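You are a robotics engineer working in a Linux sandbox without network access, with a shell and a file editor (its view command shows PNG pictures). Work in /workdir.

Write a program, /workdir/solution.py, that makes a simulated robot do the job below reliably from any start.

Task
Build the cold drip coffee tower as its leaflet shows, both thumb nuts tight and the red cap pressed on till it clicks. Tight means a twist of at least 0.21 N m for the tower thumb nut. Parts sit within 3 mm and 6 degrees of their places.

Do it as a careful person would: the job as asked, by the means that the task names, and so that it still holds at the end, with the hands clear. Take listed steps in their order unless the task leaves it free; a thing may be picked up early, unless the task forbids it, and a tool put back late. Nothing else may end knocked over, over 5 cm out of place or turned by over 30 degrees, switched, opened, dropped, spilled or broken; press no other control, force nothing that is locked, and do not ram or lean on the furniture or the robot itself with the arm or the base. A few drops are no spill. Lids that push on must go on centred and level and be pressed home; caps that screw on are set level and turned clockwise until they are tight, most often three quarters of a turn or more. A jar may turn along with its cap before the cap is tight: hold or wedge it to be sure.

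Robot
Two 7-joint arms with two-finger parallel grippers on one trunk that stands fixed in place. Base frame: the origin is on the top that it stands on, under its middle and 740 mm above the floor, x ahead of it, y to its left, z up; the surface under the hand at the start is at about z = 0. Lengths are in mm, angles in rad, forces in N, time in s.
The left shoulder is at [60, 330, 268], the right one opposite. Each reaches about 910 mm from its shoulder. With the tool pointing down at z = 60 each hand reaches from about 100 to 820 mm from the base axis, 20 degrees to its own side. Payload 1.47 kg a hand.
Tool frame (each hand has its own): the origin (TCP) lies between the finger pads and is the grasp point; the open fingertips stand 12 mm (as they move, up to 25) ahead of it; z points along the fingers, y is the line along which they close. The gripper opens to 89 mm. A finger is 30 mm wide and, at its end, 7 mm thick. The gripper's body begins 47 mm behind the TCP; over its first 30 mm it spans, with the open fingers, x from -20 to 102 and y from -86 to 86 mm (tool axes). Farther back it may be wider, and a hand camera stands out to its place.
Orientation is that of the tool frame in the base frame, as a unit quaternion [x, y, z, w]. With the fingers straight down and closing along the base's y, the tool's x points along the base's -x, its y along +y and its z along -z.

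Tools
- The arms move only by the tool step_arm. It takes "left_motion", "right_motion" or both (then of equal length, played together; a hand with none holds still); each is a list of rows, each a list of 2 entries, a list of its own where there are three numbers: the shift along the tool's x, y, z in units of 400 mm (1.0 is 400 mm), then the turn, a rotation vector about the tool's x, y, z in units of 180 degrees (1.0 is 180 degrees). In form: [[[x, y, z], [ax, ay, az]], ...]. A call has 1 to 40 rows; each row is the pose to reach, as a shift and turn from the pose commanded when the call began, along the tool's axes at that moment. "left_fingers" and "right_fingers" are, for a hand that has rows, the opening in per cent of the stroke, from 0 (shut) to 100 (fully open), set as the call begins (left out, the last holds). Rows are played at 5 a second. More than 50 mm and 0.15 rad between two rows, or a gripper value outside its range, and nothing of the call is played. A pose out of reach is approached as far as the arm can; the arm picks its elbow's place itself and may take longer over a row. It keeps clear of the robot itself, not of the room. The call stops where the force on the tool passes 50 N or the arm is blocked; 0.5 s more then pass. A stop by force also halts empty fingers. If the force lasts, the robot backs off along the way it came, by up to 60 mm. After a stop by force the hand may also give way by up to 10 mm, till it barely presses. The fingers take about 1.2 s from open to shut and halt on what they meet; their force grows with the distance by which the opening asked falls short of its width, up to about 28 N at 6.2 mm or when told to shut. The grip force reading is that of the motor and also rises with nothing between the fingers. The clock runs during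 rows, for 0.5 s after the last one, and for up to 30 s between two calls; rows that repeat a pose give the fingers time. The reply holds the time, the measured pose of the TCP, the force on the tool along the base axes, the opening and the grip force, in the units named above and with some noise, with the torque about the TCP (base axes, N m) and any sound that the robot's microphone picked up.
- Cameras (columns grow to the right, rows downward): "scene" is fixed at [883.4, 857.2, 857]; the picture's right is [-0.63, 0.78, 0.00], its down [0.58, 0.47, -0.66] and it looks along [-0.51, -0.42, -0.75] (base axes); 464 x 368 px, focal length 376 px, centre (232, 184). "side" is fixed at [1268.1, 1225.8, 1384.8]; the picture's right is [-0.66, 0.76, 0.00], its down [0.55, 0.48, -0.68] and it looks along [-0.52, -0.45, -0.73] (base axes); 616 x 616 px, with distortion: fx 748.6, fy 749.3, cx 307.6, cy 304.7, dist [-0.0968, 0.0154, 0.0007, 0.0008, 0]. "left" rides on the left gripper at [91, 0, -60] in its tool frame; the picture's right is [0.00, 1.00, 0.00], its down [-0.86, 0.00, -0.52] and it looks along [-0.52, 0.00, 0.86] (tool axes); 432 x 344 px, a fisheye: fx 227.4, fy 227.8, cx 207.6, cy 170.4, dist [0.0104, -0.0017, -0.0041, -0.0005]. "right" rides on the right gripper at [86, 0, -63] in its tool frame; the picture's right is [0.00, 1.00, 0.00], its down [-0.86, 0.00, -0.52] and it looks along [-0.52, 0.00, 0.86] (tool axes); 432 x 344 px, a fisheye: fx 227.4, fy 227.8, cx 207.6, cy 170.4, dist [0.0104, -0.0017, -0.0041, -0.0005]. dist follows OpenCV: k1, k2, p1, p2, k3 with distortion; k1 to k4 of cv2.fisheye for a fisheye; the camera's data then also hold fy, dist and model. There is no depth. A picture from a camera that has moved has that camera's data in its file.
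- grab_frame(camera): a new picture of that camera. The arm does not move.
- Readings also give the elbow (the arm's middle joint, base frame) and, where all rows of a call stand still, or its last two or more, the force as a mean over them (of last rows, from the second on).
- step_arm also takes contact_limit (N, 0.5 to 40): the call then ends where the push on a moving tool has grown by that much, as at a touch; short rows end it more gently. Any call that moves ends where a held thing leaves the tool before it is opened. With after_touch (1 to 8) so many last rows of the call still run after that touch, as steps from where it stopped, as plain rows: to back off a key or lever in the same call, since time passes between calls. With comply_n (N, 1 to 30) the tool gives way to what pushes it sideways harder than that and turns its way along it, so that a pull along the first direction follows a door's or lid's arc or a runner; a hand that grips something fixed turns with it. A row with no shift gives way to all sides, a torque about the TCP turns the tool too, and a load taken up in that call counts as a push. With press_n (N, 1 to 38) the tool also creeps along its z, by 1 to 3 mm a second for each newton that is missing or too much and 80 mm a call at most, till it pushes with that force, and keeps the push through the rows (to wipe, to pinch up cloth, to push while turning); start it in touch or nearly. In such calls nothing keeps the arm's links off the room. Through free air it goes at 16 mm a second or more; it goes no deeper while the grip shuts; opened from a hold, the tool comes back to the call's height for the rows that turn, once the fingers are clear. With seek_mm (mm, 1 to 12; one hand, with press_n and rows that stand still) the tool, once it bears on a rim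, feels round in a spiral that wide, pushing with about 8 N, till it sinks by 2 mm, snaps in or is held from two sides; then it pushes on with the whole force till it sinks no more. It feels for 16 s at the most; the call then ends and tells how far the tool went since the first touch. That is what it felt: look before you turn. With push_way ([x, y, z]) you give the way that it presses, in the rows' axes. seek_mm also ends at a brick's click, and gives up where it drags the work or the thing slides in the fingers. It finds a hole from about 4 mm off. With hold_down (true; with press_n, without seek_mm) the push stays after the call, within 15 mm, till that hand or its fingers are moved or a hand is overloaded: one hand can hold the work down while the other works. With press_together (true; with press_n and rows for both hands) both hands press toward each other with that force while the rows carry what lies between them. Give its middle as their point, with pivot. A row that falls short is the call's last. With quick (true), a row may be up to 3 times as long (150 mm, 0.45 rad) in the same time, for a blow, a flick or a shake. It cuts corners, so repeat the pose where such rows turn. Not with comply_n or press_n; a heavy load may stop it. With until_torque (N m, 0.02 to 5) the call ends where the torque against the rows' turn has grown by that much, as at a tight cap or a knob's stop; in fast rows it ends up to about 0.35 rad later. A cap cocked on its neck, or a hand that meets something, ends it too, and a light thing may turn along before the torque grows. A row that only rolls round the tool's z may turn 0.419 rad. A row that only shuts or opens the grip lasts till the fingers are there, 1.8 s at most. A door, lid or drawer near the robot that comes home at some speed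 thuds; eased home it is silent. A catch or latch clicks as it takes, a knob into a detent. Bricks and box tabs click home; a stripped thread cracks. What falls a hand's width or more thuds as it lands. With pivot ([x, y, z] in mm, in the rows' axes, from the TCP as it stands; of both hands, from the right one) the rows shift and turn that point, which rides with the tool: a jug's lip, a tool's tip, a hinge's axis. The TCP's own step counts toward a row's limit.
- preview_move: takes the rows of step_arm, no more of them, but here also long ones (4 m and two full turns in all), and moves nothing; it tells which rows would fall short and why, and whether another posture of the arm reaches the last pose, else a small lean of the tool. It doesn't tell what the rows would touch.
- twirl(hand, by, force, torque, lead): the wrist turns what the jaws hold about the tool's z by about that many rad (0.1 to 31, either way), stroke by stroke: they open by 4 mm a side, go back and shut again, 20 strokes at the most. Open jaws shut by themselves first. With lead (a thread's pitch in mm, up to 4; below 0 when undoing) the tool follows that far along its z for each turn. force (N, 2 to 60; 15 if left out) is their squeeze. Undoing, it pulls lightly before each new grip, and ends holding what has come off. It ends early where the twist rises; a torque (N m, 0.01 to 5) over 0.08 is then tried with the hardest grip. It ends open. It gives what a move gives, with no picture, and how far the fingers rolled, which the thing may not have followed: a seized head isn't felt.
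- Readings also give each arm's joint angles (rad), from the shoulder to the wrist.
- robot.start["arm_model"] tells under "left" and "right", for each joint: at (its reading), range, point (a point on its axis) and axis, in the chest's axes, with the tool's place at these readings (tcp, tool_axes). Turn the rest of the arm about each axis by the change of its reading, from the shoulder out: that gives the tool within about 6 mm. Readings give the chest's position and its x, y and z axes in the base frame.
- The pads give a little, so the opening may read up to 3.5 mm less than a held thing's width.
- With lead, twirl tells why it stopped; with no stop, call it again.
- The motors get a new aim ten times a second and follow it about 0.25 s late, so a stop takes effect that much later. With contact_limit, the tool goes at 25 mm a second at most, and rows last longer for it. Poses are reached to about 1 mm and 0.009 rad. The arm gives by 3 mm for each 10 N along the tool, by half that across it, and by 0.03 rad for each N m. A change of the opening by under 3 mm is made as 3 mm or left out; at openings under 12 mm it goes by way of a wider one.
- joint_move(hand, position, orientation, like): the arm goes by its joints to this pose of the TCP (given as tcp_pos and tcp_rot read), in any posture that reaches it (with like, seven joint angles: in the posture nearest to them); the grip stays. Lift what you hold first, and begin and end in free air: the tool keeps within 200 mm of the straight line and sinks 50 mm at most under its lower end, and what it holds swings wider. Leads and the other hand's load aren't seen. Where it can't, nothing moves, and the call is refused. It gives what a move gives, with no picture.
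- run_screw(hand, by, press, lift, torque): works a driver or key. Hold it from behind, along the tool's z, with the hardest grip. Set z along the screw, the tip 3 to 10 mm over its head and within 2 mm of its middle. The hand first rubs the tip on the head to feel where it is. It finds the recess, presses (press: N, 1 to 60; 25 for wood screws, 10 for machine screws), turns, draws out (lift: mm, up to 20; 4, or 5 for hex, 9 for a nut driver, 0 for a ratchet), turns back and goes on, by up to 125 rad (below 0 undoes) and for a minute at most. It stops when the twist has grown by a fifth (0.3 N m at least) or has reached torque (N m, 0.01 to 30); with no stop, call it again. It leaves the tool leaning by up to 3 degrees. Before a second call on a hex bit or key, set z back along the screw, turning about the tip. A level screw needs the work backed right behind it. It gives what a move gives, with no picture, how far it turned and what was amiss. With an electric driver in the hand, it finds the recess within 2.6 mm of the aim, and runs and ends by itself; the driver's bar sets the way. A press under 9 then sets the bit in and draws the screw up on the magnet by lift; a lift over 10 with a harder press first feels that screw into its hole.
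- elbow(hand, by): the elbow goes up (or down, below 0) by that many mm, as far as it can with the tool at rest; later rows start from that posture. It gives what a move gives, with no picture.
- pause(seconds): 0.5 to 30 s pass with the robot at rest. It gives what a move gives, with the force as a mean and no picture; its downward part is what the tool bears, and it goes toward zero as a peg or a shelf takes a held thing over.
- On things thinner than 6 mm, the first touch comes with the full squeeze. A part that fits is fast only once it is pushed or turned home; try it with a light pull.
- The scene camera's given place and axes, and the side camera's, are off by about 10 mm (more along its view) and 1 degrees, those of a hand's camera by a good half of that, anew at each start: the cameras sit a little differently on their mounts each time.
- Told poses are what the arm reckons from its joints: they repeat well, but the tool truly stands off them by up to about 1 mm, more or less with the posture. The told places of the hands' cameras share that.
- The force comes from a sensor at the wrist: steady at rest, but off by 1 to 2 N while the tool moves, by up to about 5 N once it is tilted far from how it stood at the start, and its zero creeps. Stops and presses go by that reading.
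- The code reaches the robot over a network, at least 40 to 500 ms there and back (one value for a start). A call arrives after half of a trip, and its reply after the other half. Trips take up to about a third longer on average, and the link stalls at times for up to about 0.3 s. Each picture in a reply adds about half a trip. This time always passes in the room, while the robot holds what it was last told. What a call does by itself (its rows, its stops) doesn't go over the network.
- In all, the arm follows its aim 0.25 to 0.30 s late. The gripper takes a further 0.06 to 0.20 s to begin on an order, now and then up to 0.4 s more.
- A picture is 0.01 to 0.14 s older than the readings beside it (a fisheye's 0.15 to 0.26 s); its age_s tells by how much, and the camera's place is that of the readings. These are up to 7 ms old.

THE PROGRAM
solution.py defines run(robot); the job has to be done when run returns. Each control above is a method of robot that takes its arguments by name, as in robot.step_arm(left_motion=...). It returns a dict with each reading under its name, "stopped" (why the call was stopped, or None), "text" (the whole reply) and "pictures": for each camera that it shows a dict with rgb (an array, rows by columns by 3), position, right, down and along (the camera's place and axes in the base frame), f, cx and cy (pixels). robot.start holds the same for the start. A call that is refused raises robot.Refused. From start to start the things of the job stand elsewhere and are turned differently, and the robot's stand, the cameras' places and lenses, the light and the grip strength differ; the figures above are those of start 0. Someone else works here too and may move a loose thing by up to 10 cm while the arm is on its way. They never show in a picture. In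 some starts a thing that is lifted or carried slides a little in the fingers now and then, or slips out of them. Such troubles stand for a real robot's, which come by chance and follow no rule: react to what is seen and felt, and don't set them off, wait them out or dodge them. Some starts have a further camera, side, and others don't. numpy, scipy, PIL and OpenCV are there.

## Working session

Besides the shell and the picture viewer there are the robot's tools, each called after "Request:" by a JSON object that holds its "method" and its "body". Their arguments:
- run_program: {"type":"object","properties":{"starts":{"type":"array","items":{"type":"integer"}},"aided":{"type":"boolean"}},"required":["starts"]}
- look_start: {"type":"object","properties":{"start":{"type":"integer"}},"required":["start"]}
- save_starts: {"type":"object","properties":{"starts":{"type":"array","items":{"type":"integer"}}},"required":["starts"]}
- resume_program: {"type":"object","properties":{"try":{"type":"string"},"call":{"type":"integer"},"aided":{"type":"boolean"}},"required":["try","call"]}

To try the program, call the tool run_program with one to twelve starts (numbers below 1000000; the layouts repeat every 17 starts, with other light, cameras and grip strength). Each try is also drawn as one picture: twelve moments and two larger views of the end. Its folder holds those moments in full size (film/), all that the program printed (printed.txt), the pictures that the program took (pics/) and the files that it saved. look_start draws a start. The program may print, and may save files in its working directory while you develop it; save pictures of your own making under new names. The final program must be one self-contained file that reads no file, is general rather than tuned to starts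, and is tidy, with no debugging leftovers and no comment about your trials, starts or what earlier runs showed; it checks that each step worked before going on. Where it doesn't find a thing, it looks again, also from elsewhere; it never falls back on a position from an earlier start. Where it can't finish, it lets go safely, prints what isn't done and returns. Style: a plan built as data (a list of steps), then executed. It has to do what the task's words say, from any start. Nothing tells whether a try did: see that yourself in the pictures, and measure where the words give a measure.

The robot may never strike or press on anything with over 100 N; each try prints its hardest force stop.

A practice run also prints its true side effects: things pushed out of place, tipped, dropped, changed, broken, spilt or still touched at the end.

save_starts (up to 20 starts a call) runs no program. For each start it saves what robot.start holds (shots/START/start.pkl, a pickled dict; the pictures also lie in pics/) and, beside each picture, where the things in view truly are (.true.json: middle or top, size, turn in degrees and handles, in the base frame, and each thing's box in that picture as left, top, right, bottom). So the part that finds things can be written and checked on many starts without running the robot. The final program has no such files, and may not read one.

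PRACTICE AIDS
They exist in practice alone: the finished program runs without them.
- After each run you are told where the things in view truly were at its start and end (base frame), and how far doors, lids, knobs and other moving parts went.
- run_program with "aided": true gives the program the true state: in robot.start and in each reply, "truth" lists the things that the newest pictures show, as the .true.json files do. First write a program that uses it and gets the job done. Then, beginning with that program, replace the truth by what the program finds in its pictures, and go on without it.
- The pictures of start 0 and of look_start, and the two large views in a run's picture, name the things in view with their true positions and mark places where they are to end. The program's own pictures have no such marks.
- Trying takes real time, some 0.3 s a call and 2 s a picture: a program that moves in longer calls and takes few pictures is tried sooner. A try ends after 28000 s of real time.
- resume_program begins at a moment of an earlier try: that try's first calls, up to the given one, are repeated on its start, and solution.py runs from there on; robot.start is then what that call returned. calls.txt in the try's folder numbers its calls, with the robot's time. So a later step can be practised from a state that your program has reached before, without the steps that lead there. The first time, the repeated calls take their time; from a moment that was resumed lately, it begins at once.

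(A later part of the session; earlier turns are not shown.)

```bash
cd /workdir/dev; cat src/00_head.py src/10_kin.py src/20_shapes.py
```

```text
"""Builds the cold drip coffee tower of the leaflet with a two-armed robot.

Lengths are in mm, angles in rad, forces in N; places are in the base frame unless said otherwise.
"""
import copy
from dataclasses import dataclass, field, replace

import cv2
import numpy as np
from scipy.spatial.transform import Rotation

HANDS = ("left", "right")
UP = np.array([0.0, 0.0, 1.0])


class Trouble(Exception):
    """A step did not go as planned."""


# ---------------------------------------------------------------- geometry

def unit(v):
    return v / np.maximum(np.linalg.norm(v, axis=-1, keepdims=True), 1e-12)


def wrap(angle, period=2 * np.pi):
    return (angle + period / 2) % period - period / 2


def heading(angle):
    return np.array([np.cos(angle), np.sin(angle), 0.0])


def turn(vector):
    return Rotation.from_rotvec(vector).as_matrix()


def turn_of(matrix):
    return Rotation.from_matrix(matrix).as_rotvec()


def spin(axis, angles):
    """Rotation matrices about one axis for an array of angles."""
    k = np.cross(np.eye(3), axis)
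    angles = np.asarray(angles, float)[..., None, None]
    return np.eye(3) + np.sin(angles) * k + (1 - np.cos(angles)) * (k @ k)


def angle_about(axis, a, b):
    """The angle that turns a into b about axis."""
    along = (a * axis).sum(-1) * (b * axis).sum(-1)
    return np.arctan2((np.cross(a, b) * axis).sum(-1), (a * b).sum(-1) - along)


@dataclass(frozen=True)
class Pose:
    p: np.ndarray
    R: np.ndarray = field(default_factory=lambda: np.eye(3))

    def __matmul__(self, other):
        return Pose(self.p + self.R @ other.p, self.R @ other.R)

    def __call__(self, points):
        return np.asarray(points) @ self.R.T + self.p

    def inv(self):
        return Pose(-self.R.T @ self.p, self.R.T)

    def shifted(self, by):
        return Pose(self.p + by, self.R)

    def raised(self, dz):
        return self.shifted(dz * UP)

    def toward(self, other, share):
        return Pose(self.p + share * (other.p - self.p), self.R @ turn(share * turn_of(self.R.T @ other.R)))

    @property
    def yaw(self):
        return np.arctan2(self.R[1, 0], self.R[0, 0])

    @property
    def tilt(self):
        return np.arccos(np.clip(self.R[2, 2], -1, 1))


ORIGIN = Pose(np.zeros(3))


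def upright(x, y, z=0.0, yaw=0.0):
    return Pose(np.array([x, y, z], float), spin(UP, yaw))


def fingers_down(yaw, pitch=0.0):
    """Tool axes with the camera's side toward yaw, pitched about the closing line."""
    return spin(UP, yaw) @ np.diag([1.0, -1.0, -1.0]) @ spin(np.array([0.0, 1.0, 0.0]), pitch)


# ---------------------------------------------------------------- the robot's shape

WIDEST = 88.8
SWIVELS = np.array([0, .1, -.1, .22, -.22, .36, -.36, .52, -.52, .72, -.72, .95, -.95, 1.2, -1.2, 1.5, -1.5])

# Balls (x, y, z, radius) that cover the left arm's links, from the shoulder, with all joints at zero.
LINK_BALLS = {
    0: [(0, 0, -55, 50), (0, 8, 0, 54)],
    1: [(0, -72, 0, 54), (0, -82, 55, 48), (0, -72, 112, 52), (0, -12, 125, 56), (0, 0, 190, 48)],
    2: [(8, -5, 235, 50), (30, -15, 270, 52), (52, -22, 293, 52)],
    3: [(52, 55, 293, 50), (17, 60, 330, 48), (-15, 45, 375, 50), (-25, 5, 411, 48), (-25, 0, 456, 42)],
    4: [(-25, 5, 501, 44), (-25, 38, 541, 44), (-25, 60, 586, 38), (-25, 55, 635, 42)],
    5: [(-25, -5, 635, 46), (-62, 0, 640, 46), (-101, 0, 650, 48), (-101, 0, 701, 42)],
}


def fingertip(opening):
    """How far the fingertips stand ahead of the TCP at this opening."""
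    return np.sqrt(55.0 ** 2 - (opening / 2 - 8.94) ** 2) - 30.04


def finger_balls(opening):
    tip, half = fingertip(opening), opening / 2
    knuckle = np.array([np.interp(opening, [0, 25, 62, 89], v) for v in ([47, 59, 74, 83], [-42, -45, -56, -68])])
    root = np.array([half + 13, tip - 45])
    balls = [(x, half + 3.5, tip - dz, 3.5) for x in (-12.5, -4, 4, 12.5) for dz in (3.5, 9)]
    balls += [(x, half + 6.5, tip - dz, 6.5) for x in (-9.5, 0, 9.5) for dz in (17, 28, 39)]
    balls += [(0, *(root + share * (knuckle - root)), 10) for share in (0.2, 0.6, 1)]
    return np.array([(x, side * y, z, r) for x, y, z, r in balls for side in (-1, 1)])


PALM_BALLS = np.array(
    [(x, side * y, z, r) for side in (-1, 1) for x, y, z, r in
     [(-13, 44, -55, 8), (21, 44, -55, 8), (4, 28, -71, 25), (2, 22, -100, 32), (0, 12, -130, 39), (0, 12, -160, 40)]]
    + [(4, 0, -71, 25), (-45, 0, -92, 22), (-45, 0, -111, 22),
       (45, 0, -118, 9), (58, 0, -110, 9), (71, 0, -101, 9), (92, 0, -80, 27)], float)


def hand_balls(opening):
    return np.vstack([finger_balls(opening), PALM_BALLS])


class Chain:
    """Kinematics of one arm, with the three shoulder axes meeting in a point."""

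    def __init__(self, model, chest):
        points, axes = np.array(model["point"]), unit(np.array(model["axis"]))
        tool = Pose(np.array(model["tcp"]), Rotation.from_matrix(np.array(model["tool_axes"]).T).as_matrix())
        for j in range(6, -1, -1):
            back = spin(axes[j], -model["at"][j])
            undo = Pose(points[j] - back @ points[j], back)
            points[j + 1:], axes[j + 1:], tool = undo(points[j + 1:]), axes[j + 1:] @ back.T, undo @ tool
        self.points, self.axes, self.tool = chest(points), axes @ chest.R.T, chest @ tool
        self.low, self.high = np.array(model["range"]).T
        self.shoulder, self.elbow, self.wrist = self.points[[1, 3, 5]]
        mirror = [1, np.sign(self.shoulder[1]), 1, 1]
        self.links = {j: np.array(b) * mirror + [*self.shoulder, 0] for j, b in LINK_BALLS.items()}

    def frames(self, q):
        """Rotation and shift of every link and of the tool, for rows of joint angles."""
        R, t, out = np.eye(3)[None], np.zeros((1, 3)), []
        for j in range(7):
            step = spin(self.axes[j], q[:, j])
            t = t + (R @ (self.points[j] - step @ self.points[j])[..., None])[..., 0]
            R = R @ step
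            out.append((R, t))
        return out + [(R @ self.tool.R, t + R @ self.tool.p)]

    def pose(self, q):
        R, t = self.frames(np.asarray(q, float)[None])[-1]
        return Pose(t[0], R[0])

    def balls(self, q, hand):
        """Balls of the links and balls of the hand (given in tool axes), for rows of joint angles."""
        frames = self.frames(q)

        def carried(balls, R, t):
            centres = balls[:, :3] @ R.transpose(0, 2, 1) + t[:, None]
            return np.concatenate([centres, np.broadcast_to(balls[:, 3:], (*centres.shape[:2], 1))], 2)

        return np.concatenate([carried(b, *frames[j]) for j, b in self.links.items()], 1), carried(hand, *frames[-1])

    def solve(self, pose, swivels=SWIVELS):
        """Elbow-up postures for a tool pose and, for each, how far its wrist is swung out of the arm's plane."""
        a, rest = self.axes, self.tool.inv()
        whole = pose @ rest
        roll = whole.R @ a[6]
        inward = (self.shoulder - pose.p) * [1, 1, 0]
        inward -= UP * (inward @ roll) / roll[2] if abs(roll[2]) > 0.2 else 0
        q7 = wrap(angle_about(roll, inward, whole.R @ (self.wrist - self.points[6])) + swivels)
        undo = spin(a[6], -q7)
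        R6 = whole.R @ undo
        reach = whole(self.points[6] + undo @ (self.wrist - self.points[6])) - self.shoulder
        span = np.linalg.norm(reach, axis=1)

        upper, fore = self.shoulder - self.elbow, self.wrist - self.elbow
        lu, lf = np.linalg.norm(upper), np.linalg.norm(fore)
        cosine = (lu ** 2 + lf ** 2 - span ** 2) / (2 * lu * lf)
        q4 = (angle_about(a[3], fore, upper) - np.arccos(np.clip(cosine, -1, 1))) % (2 * np.pi)
        R4 = spin(a[3], q4)
        reach0, axis0 = unit(R4 @ fore - upper), R4 @ a[4]

        e1, hinge = unit(reach), R6 @ a[5]
        along, lean = (reach0 * axis0).sum(1), (hinge * e1).sum(1)
        e2 = unit(hinge - lean[:, None] * e1)
        across = -along * lean / np.sqrt(np.maximum(1 - lean ** 2, 1e-9))
        left_over = 1 - along ** 2 - across ** 2
        e3 = np.cross(e1, e2)
        e3 *= -np.sign(along * e3[:, 2])[:, None]
        axis = along[:, None] * e1 + across[:, None] * e2 + np.sqrt(np.maximum(left_over, 0))[:, None] * e3

        def triad(u, v):
            n = unit(np.cross(u, v))
            return np.stack([u, n, np.cross(u, n)], 2)

        R3 = triad(e1, axis) @ triad(reach0, axis0).transpose(0, 2, 1)
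        R56 = (R3 @ R4).transpose(0, 2, 1) @ R6
        q5 = angle_about(a[4], a[5], R56 @ a[5])
        q6 = angle_about(a[5], a[6], (spin(a[4], -q5) @ R56) @ a[6])
        q6 = wrap(q6 - (self.low[5] + self.high[5]) / 2) + (self.low[5] + self.high[5]) / 2
        postures, limb = [], R3 @ a[2]
        for side in (1, -1):
            q2 = side * np.arccos(np.clip(limb @ a[2], -1, 1))
            R2 = spin(a[1], q2)
            q1 = angle_about(a[0], R2 @ a[2], limb)
            q3 = angle_about(a[2], a[1], (spin(a[0], q1) @ R2).transpose(0, 2, 1) @ R3 @ a[1])
            postures.append(np.stack([q1, q2, q3, q4, q5, q6, q7], 1))
        q = np.vstack(postures)
        fine = np.tile((np.abs(cosine) < 1) & (left_over > 0), 2) & (self.slack(q) > 0)
        return q[fine], np.tile(swivels, 2)[fine]

    def slack(self, q):
        """The least distance of a joint from the ends of its range."""
        return np.minimum(q - self.low, self.high - q).min(-1)

    def follow(self, q, poses):
        """The postures that small least joint motions give along a run of tool poses."""
        q, out = np.array(q, float), []
        for pose in poses:
            for _ in range(3):
                frames = self.frames(q[None])
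                R, t = frames[-1][0][0], frames[-1][1][0]
                axes = np.array([frames[j][0][0] @ self.axes[j] for j in range(7)])
                points = np.array([frames[j][0][0] @ self.points[j] + frames[j][1][0] for j in range(7)])
                jacobian = np.vstack([np.cross(axes, t - points).T / 300, axes.T])
                miss = np.r_[(pose.p - t) / 300, turn_of(pose.R @ R.T)]
                q = q + jacobian.T @ np.linalg.solve(jacobian @ jacobian.T + 1e-4 * np.eye(6), miss)
            if np.linalg.norm(miss) > 0.003:
                return None
            out.append(q)
        return np.array(out)


# ---------------------------------------------------------------- the parts' shapes

POST = 70.0
CREASE, OUTLINE, BAND = 0, 1, 2


@dataclass
class Shape:
    """Solids that hide things and the edges that show in a picture, in a part's own axes."""
    tubes: list = field(default_factory=list)     # x, bottom, top, bore radius, outer radius
    boxes: list = field(default_factory=list)     # low corner, high corner
    rims: list = field(default_factory=list)      # x, height, radius, +1 outer or -1 inner, +1 top or -1 bottom
    flanks: list = field(default_factory=list)    # x, bottom, top, bottom radius, top radius
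    lines: list = field(default_factory=list)     # from, to, outward normal, +1 top or -1 bottom
    bands: list = field(default_factory=list)     # height, radius of a thin white ring

    def __add__(self, other):
        return Shape(*(a + b for a, b in zip(vars(self).values(), vars(other).values())))


def lathe(*steps, x=0.0):
    """A turned part from its steps, lowest first: bottom, top, bottom radius, top radius, bore radius."""
    shape = Shape()
    for k, (z0, z1, r0, r1, bore) in enumerate(steps):
        below, above = steps[k - 1] if k else None, steps[k + 1] if k + 1 < len(steps) else None
        cuts = np.linspace(0, 1, 2 if r0 == r1 else 5)
        for a, b in zip(cuts, cuts[1:]):
            shape.tubes.append((x, z0 + a * (z1 - z0), z0 + b * (z1 - z0), bore, min(r0 + s * (r1 - r0) for s in (a, b))))
        shape.flanks.append((x, z0, z1, r0, r1))
        if below is None or below[3] < r0:
            shape.rims.append((x, z0, r0, 1, -1))
        if above is None or above[2] < r1 or (r0 == r1 and above[3] < r1):
            shape.rims.append((x, z1, r1, 1, 1))
        if bore and (above is None or above[4] > bore):
            shape.rims.append((x, z1, bore, -1, 1))
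        if bore and below is None:
            shape.rims.append((x, z0, bore, -1, -1))
    return shape


def slab(x0, x1, half, z0, z1, ends=True):
    shape = Shape(boxes=[((x0, -half, z0), (x1, half, z1))])
    for z, face in ((z0, -1), (z1, 1)):
        shape.lines += [((x0, s * half, z), (x1, s * half, z), (0, s, 0), face) for s in (-1, 1)]
        if ends:
            shape.lines += [((x, -half, z), (x, half, z), (s, 0, 0), face) for x, s in ((x0, -1), (x1, 1))]
    return shape


def post(x):
    return lathe((19, 107, 7.9, 7.9, 0), (107, 212.5, 3.85, 3.85, 0), x=x)


def shelf_arm(side):
    x0, x1 = sorted((side * 34, side * 60))
    return lathe((0, 11.7, 14, 14, 4.7), x=side * POST) + slab(x0, x1, 11, 0, 11.7, ends=False)


SHAPES = {
    "base": slab(-100, 100, 55.1, 0.5, 18.6) + lathe((19, 24.2, 34.1, 34.1, 30.05)) + post(-POST) + post(POST),
    "shelf": lathe((0, 11.7, 37, 37, 25.2)) + shelf_arm(-1) + shelf_arm(1),
    "carafe": lathe((0, 44, 29, 29, 0), (44, 57, 29, 23, 0), (57, 63, 23, 23, 0), (63, 66, 24.5, 24.5, 22))
    + Shape(bands=[(z, 29.1) for z in (13, 25.3, 37.5)]),
    "cup": lathe((0, 6, 24.2, 24.2, 0), (6, 26, 24.2, 24.2, 21), (26, 29.3, 29.2, 29.2, 21), (29.3, 54, 24.2, 24.2, 21)),
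    "sieve": lathe((0, 4, 19.7, 19.7, 0), (4, 50, 3.8, 3.8, 0), (50, 64, 5.6, 5.6, 0)),
    "spreader": lathe((0, 5, 19, 19, 8.4), (5, 8.6, 26, 26, 8.4), (8.6, 15, 26, 26, 25.7)),
    "sleeve": lathe((0, 2.5, 11, 11, 4.7), (2.5, 63.5, 8.1, 8.1, 4.7), (63.5, 66, 11, 11, 4.7)),
    "nut": lathe((0, 5.7, 8, 8, 4.2), (5.7, 15, 15.1, 15.1, 4.2)),
    "jar": lathe((0, 3, 24.3, 24.3, 0), (3, 7, 24.3, 24.3, 15), (7, 18, 24.3, 24.3, 20), (18, 68, 29.2, 29.2, 26.2))
    + Shape(bands=[(z, 29.3) for z in (32, 44, 56)]),
    "valve": lathe((0, 6, 13.8, 13.8, 0), (6, 18, 13.8, 3.9, 0), (18, 80, 3.9, 3.9, 0), (80, 88, 2.1, 2.1, 0)),
    "lid": lathe((0, 7, 24.5, 24.5, 5.2), (7, 16, 29, 29, 5.2)),
    "cap": lathe((0, 15.3, 10.7, 10.7, 0)),
}


# Edges of the wide-open fingers that stand out against the table in their own camera's picture.
FINGER_EDGES = Shape(lines=[
    (np.multiply(a, [1, side, 1]), np.multiply(b, [1, side, 1]), np.zeros(3), -1) for side in (-1, 1) for a, b in
    [((15, 46.6, 10.6), (15, 49.6, 10.6)), ((-11, 44.95, 10.6), (11, 44.95, 10.6)),
     ((-14.55, 44.9, 7), (-14.55, 44.9, -22)), ((8.4, 58.5, -3), (8.4, 58.5, -18))]])


def hand_shape(opening):
    """What of the hand stands in its camera's way, a little enlarged."""
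    tip, half = fingertip(opening), opening / 2
    boxes = [((-40, -60, -120), (33, 60, -45))]
    for side in (-1, 1):
        for inner, outer, z0, z1, x in ((-0.5, 9, tip - 12, tip + 1.5, 17), (-0.5, 15, tip - 42, tip - 10, 17.5),
                                        (1, 30, tip - 60, tip - 34, 17), (10, 56, -75, tip - 44, 12)):
            y0, y1 = sorted((side * (half + inner), side * (half + outer)))
            boxes.append(((-x, y0, z0), (x, y1, z1)))
    return Shape(boxes=boxes)


def blocked(shape, points, eye):
    """Which of the points (in the shape's axes) the shape hides from the eye."""
    ray = unit(eye - points)
    ray = np.where(np.abs(ray) < 1e-6, 1e-6, ray)
    reach = np.linalg.norm(eye - points, axis=1)[:, None]
    hidden = np.zeros(len(points), bool)
    if shape.tubes:
        x, z0, z1, bore, outer = np.array(shape.tubes).T
        ends = [(z - points[:, 2:]) / ray[:, 2:] for z in (z0 + 0.15, z1 - 0.15)]
        t0, t1 = np.maximum(np.minimum(*ends), 0), np.minimum(np.maximum(*ends), reach)
        px, py, dx, dy = points[:, :1] - x, points[:, 1:2], ray[:, :1], ray[:, 1:2]
        nearest = np.clip(-(px * dx + py * dy) / (dx ** 2 + dy ** 2), t0, t1)
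        near, a, b = (np.hypot(px + t * dx, py + t * dy) for t in (nearest, t0, t1))
        hidden |= ((t0 < t1) & (near < outer - 0.15) & (np.maximum(a, b) > bore + 0.15 * (bore > 0))).any(1)
    for low, high in shape.boxes:
        ends = [(corner - points) / ray for corner in (np.add(low, 0.15), np.subtract(high, 0.15))]
        hidden |= np.maximum(np.minimum(*ends).max(1), 0) < np.minimum(np.maximum(*ends).min(1), reach[:, 0])
    return hidden


def edge_points(shape, eye, spacing):
    """Points on a shape's edges: place, direction, edge number and sort (CREASE, OUTLINE or BAND)."""
    found = []

    def add(points, along, sort):
        found.append((points, np.broadcast_to(along, points.shape), np.full(len(points), len(found)),
                      np.broadcast_to(sort, len(points)).astype(int)))

    def circle(radius):
        angles = np.linspace(0, 2 * np.pi, max(12, int(2 * np.pi * radius / spacing)), endpoint=False)
        return np.stack([np.cos(angles), np.sin(angles), 0 * angles], 1)

    def stretch(a, b):
        count = max(1, int(np.linalg.norm(b - a) / spacing))
        return a + (np.arange(count)[:, None] + 0.5) / count * (b - a), unit(b - a)

    for x, z, radius, outer, face in shape.rims:
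        radial = circle(radius)
        points = [x, 0, z] + radius * radial
        add(points, np.cross(UP, radial), (outer * (radial * (eye - points)).sum(1) > 0) != (face * (eye[2] - z) > 0))
    for z, radius in shape.bands:
        radial = circle(radius)
        radial = radial[(unit(eye - z * UP - radius * radial) * radial).sum(1) > 0.25]
        add(z * UP + radius * radial, np.cross(UP, radial), BAND)
    for x, z0, z1, r0, r1 in shape.flanks:
        off = eye - [x, 0, z0]
        cosine = (r0 + (r1 - r0) / (z1 - z0) * off[2]) / max(np.hypot(*off[:2]), 1e-6)
        for side in (-1, 1):
            radial = heading(np.arctan2(off[1], off[0]) + side * np.arccos(np.clip(cosine, -1, 1)))
            points, along = stretch([x, 0, z0] + r0 * radial, [x, 0, z1] + r1 * radial)
            add(points if abs(cosine) < 0.95 else points[:0], along, OUTLINE)
    for a, b, normal, face in shape.lines:
        points, along = stretch(np.array(a, float), np.array(b, float))
        add(points, along, (np.dot(normal, eye - a) > 0) != (face * (eye[2] - a[2]) > 0))
    points, along, number, sort = (np.concatenate(column) for column in zip(*found))
    keep = np.ones(len(points), bool)
    for low, high in shape.boxes:
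        keep &= ~((points > np.add(low, [0.3, 0.3, -0.1])) & (points < np.subtract(high, [0.3, 0.3, -0.1]))).all(1) \
            | (points[:, 2] > high[2] + 0.1)
    return points[keep], along[keep], number[keep], sort[keep]
```

```bash
cd /workdir/dev; cat src/30_see.py src/40_space.py
```

```text
# ---------------------------------------------------------------- pictures and edge fitting

@dataclass(eq=False)
class Thing:
    kind: str
    pose: Pose

    @property
    def shape(self):
        return SHAPES[self.kind]


@dataclass(eq=False)
class Mount:
    """How a camera sits on its hand, or in the room: as told, and as found."""
    told: Pose
    pose: Pose


def told_pose(picture):
    axes = np.stack([picture[key] for key in ("right", "down", "along")], 1)
    return Pose(np.array(picture["position"], float), Rotation.from_matrix(axes).as_matrix())


class View:
    """A picture; pose is that of the hand that carries the camera, and opening that of its fingers."""

    def __init__(self, picture, mount, pose=ORIGIN, opening=None):
        self.mount, self.pose, self.opening = mount, pose, opening
        self.lens = {key: value for key, value in picture.items() if key != "rgb"}
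        self.rgb = np.asarray(picture["rgb"], np.float32)
        self.size = np.array(self.rgb.shape[1::-1])
        mix = np.array([[0.33, 1.1, 0.7], [0.45, -1.1, 0.7], [0.22, 0.0, -1.4]], np.float32)
        self.tones = cv2.GaussianBlur(self.rgb @ mix / np.percentile(self.rgb, 70), (0, 0), 0.6)

    @property
    def camera(self):
        return self.pose @ self.mount.pose

    def project(self, points):
        x, y, z = np.moveaxis(self.camera.inv()(points), -1, 0)
        lens, k = self.lens, self.lens.get("dist", np.zeros(5))
        if lens.get("model") == "fisheye":
            r = np.hypot(x, y) + 1e-9
            theta = np.arctan2(r, z)
            scale = theta * np.polyval([*k[3::-1], 1], theta ** 2) / r
            u, v = x * scale, y * scale
            wild = theta > 1.06
        else:
            x, y = x / np.maximum(z, 1), y / np.maximum(z, 1)
            r2 = x ** 2 + y ** 2
            scale = np.polyval([k[4], k[1], k[0], 1], r2)
            u = x * scale + 2 * k[2] * x * y + k[3] * (r2 + 2 * x ** 2)
            v = y * scale + 2 * k[3] * x * y + k[2] * (r2 + 2 * y ** 2)
            wild = r2 > 2.5
        return np.stack([lens["f"] * u + lens["cx"] + 1e4 * wild, lens.get("fy", lens["f"]) * v + lens["cy"]], -1)

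    def inside(self, pixels, border=2):
        return ((pixels >= border) & (pixels <= self.size - 1 - border)).all(-1)

    def hidden(self, points, things):
        eye = self.camera.p
        solids = [(thing.shape, thing.pose) for thing in things]
        if self.opening is not None:
            solids.append((hand_shape(self.opening), self.pose))
        hidden = np.zeros(len(points), bool)
        for shape, pose in solids:
            back = pose.inv()
            hidden |= blocked(shape, back(points), back(eye))
        return hidden


def sample(image, pixels, smooth=cv2.INTER_LINEAR):
    flat = pixels.reshape(-1, 2).astype(np.float32)
    padded = np.resize(flat, (len(flat) // 1024 + 1, 1024, 2))
    values = cv2.remap(image, padded, None, smooth, borderMode=cv2.BORDER_REPLICATE)
    return values.reshape(-1, *image.shape[2:])[:len(flat)].reshape(*pixels.shape[:-1], *image.shape[2:])


@dataclass
class Edges:
    """The visible edge points of one thing in one view, and where the picture shows them."""
    view: View
    thing: Thing
    points: np.ndarray
    normals: np.ndarray
    numbers: np.ndarray
    sorts: np.ndarray
    found: np.ndarray = None
    weights: np.ndarray = None

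    def pixels(self, shift=0.0):
        return self.view.project(self.thing.pose(self.points) + shift)

    def contrast(self, pixels):
        def tones(across):
            return sample(self.view.tones, pixels + across * self.normals)

        step = np.linalg.norm(tones(0.7) - tones(-0.7), axis=-1)
        if not (self.sorts == BAND).any():
            return step
        ridge = 2 * tones(0)[..., 0] - tones(1.5)[..., 0] - tones(-1.5)[..., 0]
        return np.where(self.sorts == BAND, np.maximum(ridge, 0), step)

    def search(self, span):
        """Finds, across each edge point, the nearest clear step in the picture."""
        pixels, offsets = self.pixels(), np.arange(-span - 0.5, span + 0.6, 0.5)
        steps = self.contrast(pixels + offsets[:, None, None] * self.normals)
        before, middle, after = steps[:-2], steps[1:-1], steps[2:]
        merit = middle * ((middle > before) & (middle >= after)) / (1 + (offsets[1:-1, None] / (0.6 * span)) ** 2)
        best, each = merit.argmax(0), np.arange(len(pixels))
        before, middle, after = before[best, each], middle[best, each], after[best, each]
        offset = offsets[1:-1][best] + 0.25 * (after - before) / np.maximum(2 * middle - before - after, 1e-6)
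        self.found = pixels + np.clip(offset, -span, span)[:, None] * self.normals
        self.weights = (merit[best, each] > 0) * middle ** 2 / (middle ** 2 + 0.08 ** 2) * np.where(self.sorts, 1, 0.5)
        return self

    def misses(self, shift=0.0):
        return ((self.pixels(shift) - self.found) * self.normals).sum(-1)


def edges_of(view, thing, others=(), every=2.0):
    eye = thing.pose.inv()(view.camera.p)
    points, along, numbers, sorts = edge_points(thing.shape, eye, every * np.linalg.norm(eye) / view.lens["f"])
    placed = thing.pose(points)
    pixels = view.project(placed)
    run = view.project(thing.pose(points + 0.5 * along)) - pixels
    keep = view.inside(pixels, 4)
    keep[keep] = ~view.hidden(placed[keep], [thing, *(other for other in others if other is not thing)])
    return Edges(view, thing, points[keep], unit(run[keep, ::-1] * [1, -1]), numbers[keep], sorts[keep])


def nudged(pose, step):
    """A pose shifted along, and turned about, its own axes."""
    return pose @ Pose(np.asarray(step[:3], float), turn(step[3:]))


def adjust(edges, spreads, homes, cut):
    """One robust least-squares step. spreads: how far the pose of each thing, mount or view may stray from home."""
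    slots = {key: np.arange(6 * k, 6 * k + 6) for k, key in enumerate(spreads)}
    prior = 1 / np.maximum(np.concatenate(list(spreads.values())), 1e-6) ** 2
    strays = [homes[key].inv() @ key.pose for key in spreads]
    normal, pull = np.diag(prior), prior * np.concatenate([np.r_[s.p, turn_of(s.R)] for s in strays])
    for e in edges:
        miss, placed = e.misses(), e.thing.pose(e.points)
        slope = (e.misses(0.05 * np.eye(3)[:, None]) - miss).T / 0.05
        movers = [(key, frame, sign) for key, frame, sign in
                  ((e.thing, e.thing.pose, 1), (e.view.mount, e.view.camera, -1), (e.view, e.view.pose, -1)) if key in slots]
        jacobian = np.hstack([sign * np.hstack([slope @ frame.R, np.cross(placed - frame.p, slope) @ frame.R])
                              for _, frame, sign in movers])
        slot = np.concatenate([slots[key] for key, _, _ in movers])
        weight = e.weights * np.maximum(1 - (miss / cut) ** 2, 0) ** 2 / 1.5 ** 2
        normal[np.ix_(slot, slot)] += jacobian.T @ (weight[:, None] * jacobian)
        pull[slot] += jacobian.T @ (weight * miss)
    step = -np.linalg.solve(normal, pull)
    for key, slot in slots.items():
        key.pose = nudged(key.pose, step[slot])
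    return normal


def fit(pairs, spreads, others=(), spans=(4, 2.5, 1.5, 1.5), homes=None):
    """Moves things (and camera mounts) until their edges lie on those of the pictures; pairs are (view, thing)."""
    homes = {key: key.pose for key in spreads} | (homes or {})
    for span in spans:
        edges = [e.search(span) for e in (edges_of(view, thing, others) for view, thing in pairs) if len(e.points) > 5]
        for cut in (1.5 * span, span, 0.8 * span):
            adjust(edges, spreads, homes, cut)
    return edges


def finger_edges(view):
    own = copy.copy(view)
    own.pose = ORIGIN
    points, along, numbers, _ = edge_points(FINGER_EDGES, view.mount.pose.p, 1.0)
    run = own.project(points + 0.5 * along) - own.project(points)
    return Edges(own, Thing("fingers", ORIGIN), points, unit(run[:, ::-1] * [1, -1]), numbers, np.full(len(points), OUTLINE))


def standing(thing, stray):
    """How far a thing that stands on the table may stray from its pose in a fit."""
    return np.array([stray, stray, 0.3, 0, 0, stray / 100 * (thing.kind in ("base", "shelf"))])


def calibrate(views, things, spans=(10, 8, 6, 4, 2.5, 1.5, 1.5)):
    """Finds how a camera sits on its hand, from the open fingers and from things seen from several sides."""
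    mount = views[0].mount
    spreads = {mount: np.array([6, 6, 6, 0.012, 0.012, 0.012])}
    homes = {mount: mount.told}
    for span in (20, 14, 9, 6, 3):
        edges = [finger_edges(view).search(span) for view in views]
        for cut in (1.5 * span, span, 0.8 * span):
            adjust(edges, spreads, homes, cut)
    spreads |= {thing: standing(thing, 30) for thing in things} | {view: np.repeat([0.4, 0.0012], 3) for view in views}
    homes = {key: key.pose for key in spreads} | homes
    for span in spans:
        edges = [edges_of(view, thing, things) for view in views for thing in things
                 if np.linalg.norm(thing.pose.p - view.camera.p) < 520]
        edges = [e.search(span) for e in edges if len(e.points) > 10] + [finger_edges(v).search(min(span, 4)) for v in views]
        for cut in (1.5 * span, span, 0.8 * span):
            adjust(edges, spreads, homes, cut)


# ---------------------------------------------------------------- free space and paths

FAR = 60.0
LINK_MARGIN = 18.0
TRAVEL_MARGIN = 18.0
JOINT_COST = np.array([1.0, 1.2, 0.8, 0.8, 0.6, 0.6, 0.25])


def block(x, y, z0, z1, radius=0.0, half=(0.0, 0.0), yaw=0.0, skin=0.0, bore=0.0):
    """An upright box with rounded corners: a cylinder if it has no sides, a ball if it is all skin."""
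    return [x, y, np.cos(yaw), np.sin(yaw), *half, radius, z0, z1, skin, radius - bore if bore else 1e4]


def ball_blocks(balls, extra=0.0):
    return [block(x, y, z, z, skin=r + extra) for x, y, z, r in balls]


def thing_balls(thing):
    """Balls that cover a part, in its own axes."""
    balls = []
    for x, z0, z1, _, radius in thing.shape.tubes:
        layers = int(np.ceil((z1 - z0) / 12))
        half = (z1 - z0) / layers / 2
        for z in z0 + half * (2 * np.arange(layers) + 1):
            if radius < 16:
                balls.append((x, 0, z, np.hypot(radius, half)))
            else:
                balls += [(*([x, 0, z] + (radius - 7) * heading(a)), 10) for a in np.arange(10) * np.pi / 5]
    return np.array(balls + [(*np.mean(box, 0), 14) for box in thing.shape.boxes])


def thing_blocks(thing):
    pose = thing.pose
    if pose.tilt > 0.1:
        balls = thing_balls(thing)
        return ball_blocks(np.column_stack([pose(balls[:, :3]), balls[:, 3]]))
    z = pose.p[2]
    blocks = [block(*pose([x, 0, 0])[:2], z + z0, z + z1, radius, bore=bore)
              for x, z0, z1, bore, radius in thing.shape.tubes]
    return blocks + [block(*pose(np.add(low, high) / 2)[:2], z + low[2], z + high[2], 0, np.subtract(high, low)[:2] / 2,
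                           pose.yaw) for low, high in thing.shape.boxes]


def distances(points, blocks):
    x, y, cos, sin, half_u, half_v, radius, z0, z1, skin, wall = blocks.T
    dx, dy, z = points[..., :1] - x, points[..., 1:2] - y, points[..., 2:3]
    u, v = np.abs(dx * cos + dy * sin) - half_u, np.abs(dy * cos - dx * sin) - half_v
    side = np.hypot(np.maximum(u, 0), np.maximum(v, 0)) + np.minimum(np.maximum(u, v), 0) - radius
    side, height = np.maximum(side, -side - wall), np.maximum(z - z1, z0 - z)
    return np.hypot(np.maximum(side, 0), np.maximum(height, 0)) + np.minimum(np.maximum(side, height), 0) - skin


def gaps(balls, blocks):
    """For each set of balls, its least distance from the blocks (FAR at most)."""
    balls, blocks = np.asarray(balls, np.float32), np.asarray(blocks, np.float32).reshape(-1, 11)
    middle = balls[..., :3].mean(-2, keepdims=True)
    extent = (np.linalg.norm(balls[..., :3] - middle, axis=-1) + balls[..., 3]).max(-1)
    near = (distances(middle, blocks)[:, 0] < extent[:, None] + FAR).any(0)
    return (distances(balls, blocks[near]) - balls[..., 3:]).min((-2, -1), initial=FAR)


def hand_gaps(poses, balls, blocks):
    return gaps([np.column_stack([pose(balls[:, :3]), balls[:, 3]]) for pose in poses], blocks)


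class Space:
    """The joint angles at which one arm, with its hand as given, is clear of the blocks and of itself."""

    def __init__(self, chain, hand, blocks, margin=TRAVEL_MARGIN):
        self.chain, self.hand, self.margin = chain, hand, margin
        x, y, z = chain.shoulder
        self.blocks = np.array(blocks)
        self.column = np.array([block(x, y, 0, 25, 66), block(x, y, 25, z, 52)])

    def spare(self, q):
        """By how many mm each posture is clear beyond the margins."""
        links, hand = self.chain.balls(np.atleast_2d(q), self.hand)
        inner, outer = links[:, :10], np.concatenate([links[:, -4:], hand[:, hand[0, :, 3] > 6]], 1)
        apart = np.linalg.norm(inner[:, :, None, :3] - outer[:, None, :, :3], axis=-1)
        own = np.minimum((apart - inner[:, :, None, 3] - outer[:, None, :, 3]).min((1, 2)), gaps(outer, self.column))
        return np.minimum.reduce([gaps(links[:, 2:], self.blocks) - LINK_MARGIN, own - LINK_MARGIN,
                                  gaps(hand, self.blocks) - self.margin])

    def passes(self, a, b, floor=0.0):
        count = int(np.abs(b - a) @ [600, 600, 400, 500, 300, 300, 110] / 22) + 2
        q = np.linspace(a, b, count)
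        return all(self.spare(q[k::4]).min(initial=0) >= floor for k in (2, 0, 1, 3))

    def path(self, start, goal, tries=500):
        """Waypoints from start to goal: two trees are grown until they meet, then corners are cut."""
        floor = min(self.spare([start, goal]).min() - 1, 0)
        if self.passes(start, goal, floor):
            return [start, goal]
        dice = np.random.default_rng(0)
        trees = [[start]], [[goal]]
        for attempt in range(tries):
            near, far = trees[attempt % 2], trees[1 - attempt % 2]
            aim = start + dice.random() * (goal - start) + dice.normal(size=7) * dice.uniform(0.2, 1.0)
            stem = min(near, key=lambda way: np.abs(way[-1] - aim) @ JOINT_COST)
            step = aim - stem[-1]
            node = stem[-1] + step * min(1, dice.uniform(0.2, 1.2) / np.linalg.norm(step))
            if self.chain.slack(node) < 0.1 or self.spare(node)[0] < 0 or not self.passes(stem[-1], node, floor):
                continue
            near.append(stem + [node])
            other = min(far, key=lambda way: np.abs(way[-1] - node) @ JOINT_COST)
            if self.passes(node, other[-1], floor):
                way = near[-1] + other[::-1]
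                return self.shortened(way[::-1] if attempt % 2 else way, floor)
        return None

    def shortened(self, way, floor):
        for _ in range(3):
            k = 1
            while k < len(way) - 1:
                before, after = way[k - 1], way[k + 1]
                if self.passes(before, after, floor):
                    del way[k]
                    continue
                nearer = (2 * way[k] + before + after) / 4
                if self.spare(nearer)[0] > 0 and self.passes(before, nearer, floor) and self.passes(nearer, after, floor):
                    way[k] = nearer
                k += 1
        return way
```

```bash
cd /workdir/dev; cat src/50_arm.py src/55_bench.py; cat mk.py S.py rec.py
```

```text
# ---------------------------------------------------------------- the arms

class Link:
    """The robot's controls and its latest readings."""

    def __init__(self, robot):
        self.robot, self.reading = robot, robot.start

    def call(self, control, **arguments):
        try:
            reply = getattr(self.robot, control)(**arguments)
        except self.robot.Refused as refusal:
            raise Trouble(f"{control} was refused: {refusal}") from refusal
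        if "left_tcp_pos" in reply:
            self.reading = reply
        return reply


class Arm:
    def __init__(self, link, side):
        start = link.robot.start
        chest = Pose(np.array(start["chest position"], float))
        self.link, self.side = link, side
        self.mount = Mount(*[self.tool.inv() @ told_pose(start["pictures"][side])] * 2)
        self.chain = Chain(start["arm_model"][side], chest)
        self.aim, self.load, self.hold = self.tool, None, None

    def read(self, name):
        return np.array(self.link.reading[f"{self.side}_{name}"], float)

    @property
    def q(self):
        return self.read("joint angles")

    @property
    def tool(self):
        return Pose(self.read("tcp_pos"), Rotation.from_quat(self.read("tcp_rot")).as_matrix())

    @property
    def opening(self):
        return float(self.read("opening"))

    def hand(self, opening=None):
        """Balls of the hand and of what it holds, in tool axes."""
        balls = hand_balls(self.opening if opening is None else opening)
        if self.load is None:
            return balls
        held = thing_balls(self.load)
        return np.vstack([balls, np.column_stack([self.hold(held[:, :3]), held[:, 3]])])

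    def glide(self, goal, opening=None, step=40.0, rest=0, **options):
        """Moves the tool along a straight line; tells why it stopped short, or None."""
        way = self.aim.inv() @ goal
        shift, swing = way.p, turn_of(way.R)
        count = int(np.clip(max(np.linalg.norm(shift) / step, np.linalg.norm(swing) / 0.14), 0, 39 - rest)) + 1
        shares = [*np.arange(1, count + 1) / count, *[1] * rest]
        options[f"{self.side}_motion"] = [[list(s * shift / 400), list(s * swing / np.pi)] for s in shares]
        if opening is not None:
            options[f"{self.side}_fingers"] = float(np.clip(100 * opening / WIDEST, 0, 100))
        stopped = self.link.call("step_arm", **options)["stopped"]
        if stopped and "row's line" in stopped:
            self.aim = self.aim.toward(goal, self.aim.inv()(self.tool.p) @ shift / max(shift @ shift, 1e-6))
        else:
            self.aim = self.tool if stopped or np.linalg.norm(self.tool.p - goal.p) > 3 else goal
        if self.load:
            self.load.pose = self.tool @ self.hold
        return stopped

    def move(self, goal, **options):
        """A glide that is to meet nothing."""
        stopped = self.glide(goal, **options)
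        if stopped or np.linalg.norm(self.tool.p - goal.p) > 6:
            raise Trouble(f"the {self.side} hand did not get where it was sent: {stopped}")

    def fingers(self, opening):
        self.glide(self.aim, opening, rest=2 + int(abs(opening - self.opening) / 14))

    def swing(self, way):
        """Follows waypoints of joint angles, in legs short enough to keep to the straight line between them."""
        for a, b in zip(way, way[1:]):
            legs = int(np.abs(b - a) @ JOINT_COST / 1.2) + 1
            for q in np.linspace(a, b, legs + 1)[1:]:
                pose = self.chain.pose(q)
                reply = self.link.call("joint_move", hand=self.side, position=list(pose.p), like=list(q),
                                       orientation=list(Rotation.from_matrix(pose.R).as_quat()))
                self.aim = self.tool if reply["stopped"] else pose
                if self.load:
                    self.load.pose = self.tool @ self.hold
                if reply["stopped"] or np.abs(self.q - q) @ JOINT_COST > 0.35:
                    raise Trouble(f"the {self.side} arm left its path: {reply['stopped']}")

    def look(self):
        picture = self.link.call("grab_frame", camera=self.side)["pictures"][self.side]
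        return View(picture, self.mount, self.tool, self.opening)


# ---------------------------------------------------------------- the bench: where things are and how a hand gets there

LOOSE_TOP = 92.0
TABLE = block(0, 0, -100, 0, half=(3000, 3000))
TRUNK = [block(0, 0, 0, 60, 55), block(-35, 0, 60, 135, 10, (70, 45))] + [
    block(22 - 0.245 * z, 0, z, z, skin=32) for z in range(140, 1000, 30)]


class Bench:
    def __init__(self, robot):
        self.link = Link(robot)
        self.arms = [Arm(self.link, side) for side in HANDS]
        self.things, self.fixtures = [], []

    def other(self, arm):
        return self.arms[arm is self.arms[0]]

    def blocks(self, arm, without=()):
        """All that an arm is to keep clear of, but for the table."""
        other = self.other(arm)
        x, y, z = other.chain.shoulder
        links, hand = other.chain.balls(other.q[None], other.hand())
        blocks = TRUNK + self.fixtures + [block(x, y, 0, z, 64)]
        blocks += ball_blocks(links[0], 15) + ball_blocks(hand[0][hand[0, :, 3] > 6], 25)
        for thing in self.things:
            if thing not in without and thing is not arm.load and thing is not other.load:
                blocks += thing_blocks(thing)
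        return blocks

    def travel_blocks(self, arm):
        """Travel goes over the height of the loose parts, wherever these may be."""
        return self.blocks(arm) + [block(0, 0, -100, LOOSE_TOP, half=(3000, 3000))]

    def headroom(self, pose, hand, blocks):
        """How far a hand has to rise from a pose to be free to travel."""
        rises = np.arange(0, 420, 10.0)
        free = hand_gaps([pose.raised(dz) for dz in rises], hand, blocks) >= TRAVEL_MARGIN + 3
        return rises[free.argmax()] if free.any() else None

    def rise(self, arm):
        dz = self.headroom(arm.tool, arm.hand(), self.travel_blocks(arm))
        if dz:
            arm.move(arm.aim.raised(dz))

    def travel(self, arm, q):
        way = Space(arm.chain, arm.hand(), self.travel_blocks(arm)).path(arm.q, q)
        if way is None:
            raise Trouble(f"no free path for the {arm.side} arm")
        arm.swing(way)

    def approaches(self, arm, goals, bare, laden, without=(), least=2.5):
        """Ways to come straight down to one of the goals, the best first: (posture above it, goal).

        goals: (cost, tool pose). bare: the hand's balls near the goal. laden: those with the part that it carries.
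        """
        blocks, high = self.blocks(arm, without), self.travel_blocks(arm)
        low_space, high_space = Space(arm.chain, bare, blocks, least), Space(arm.chain, laden, high)
        options = []
        for cost, goal in goals:
            gap = hand_gaps([goal.raised(dz) for dz in range(0, 240, 12)], bare, blocks).min()
            if gap < least or hand_gaps([goal], bare, [TABLE])[0] < 1:
                continue
            dz = self.headroom(goal, laden, high)
            if dz is None:
                continue
            postures, swivels = arm.chain.solve(goal.raised(dz))
            if len(postures):
                spare = high_space.spare(postures)
                costs = (cost + 8 / gap + 0.5 * np.abs(swivels) + 0.1 * np.abs(postures - arm.q) @ JOINT_COST
                         + 0.1 / (arm.chain.slack(postures) + 0.05) + 1.5 / (np.maximum(spare, 0) + 3))
                options += [(c, q, goal, dz) for c, q, s in zip(costs, postures, spare) if s >= 0]
        for _, q, goal, dz in sorted(options, key=lambda option: option[0])[:150]:
            down = arm.chain.follow(q, [goal.raised(z) for z in np.linspace(dz, -4, int(dz / 30) + 2)])
            if down is not None and arm.chain.slack(down).min() > 0.07 and low_space.spare(down).min() > -6:
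                yield q, goal


"""solution.py = src parts + dev additions"""
import sys,glob
src=''.join(open(f).read() for f in sorted(glob.glob('/workdir/dev/src/*.py')))
for f in sys.argv[1:]: src+='\n\n'+(f if '=' in f else open('/workdir/dev/'+f).read())
open('/workdir/solution.py','w').write(src)
compile(src,'s','exec')
"""loads the source parts as one module"""
import glob,sys,types
src=''.join(open(f).read() for f in sorted(glob.glob('/workdir/dev/src/*.py')))
open('/workdir/dev/sol.py','w').write(src)
sys.path.insert(0,'/workdir/dev')
from sol import *
import sol, pickle
np.set_printoptions(precision=2, suppress=True, linewidth=200)
def start(i): return pickle.load(open(f'/workdir/shots/{i}/start.pkl','rb'))
def chains(s): 
    ch=Pose(np.array(s['chest position']),np.eye(3))
    return {h:Chain(s['arm_model'][h],ch) for h in HANDS}
import pickle, time as _time
REPLAY=None
class Rec:
    """development recorder; with REPLAY=(run folder, call) it feeds the logged replies first"""
    def __init__(s, robot):
        s._r=robot; s.Refused=robot.Refused; s.old=[]; s.start=robot.start
        if REPLAY:
            log=[]
            with open(f'/workdir/runs/{REPLAY[0]}/log.pkl','rb') as f:
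                while len(log)<=REPLAY[1]: log.append(pickle.load(f))
            s.start=log[0][2]; s.old=log[1:]
        s.log=[]; s.f=open('log.pkl','wb'); s.add(('start',{},s.start))
    def add(s,e): s.log.append(e); pickle.dump(e,s.f); s.f.flush()
    def __getattr__(s,name):
        f=getattr(s._r,name)
        def g(**kw):
            if s.old:
                n,k,r=s.old.pop(0)
                assert n==name,(n,name,len(s.log))
                if not s.old: print('---- live from here',flush=True)
            else:
                try: r=f(**kw)
                except s.Refused as e: r={'refused':str(e)}
            s.add((name,kw,r))
            if 'refused' in r: raise s.Refused(r['refused'])
            return r
        return g
    @property
    def n(s): return len(s.log)-1
```

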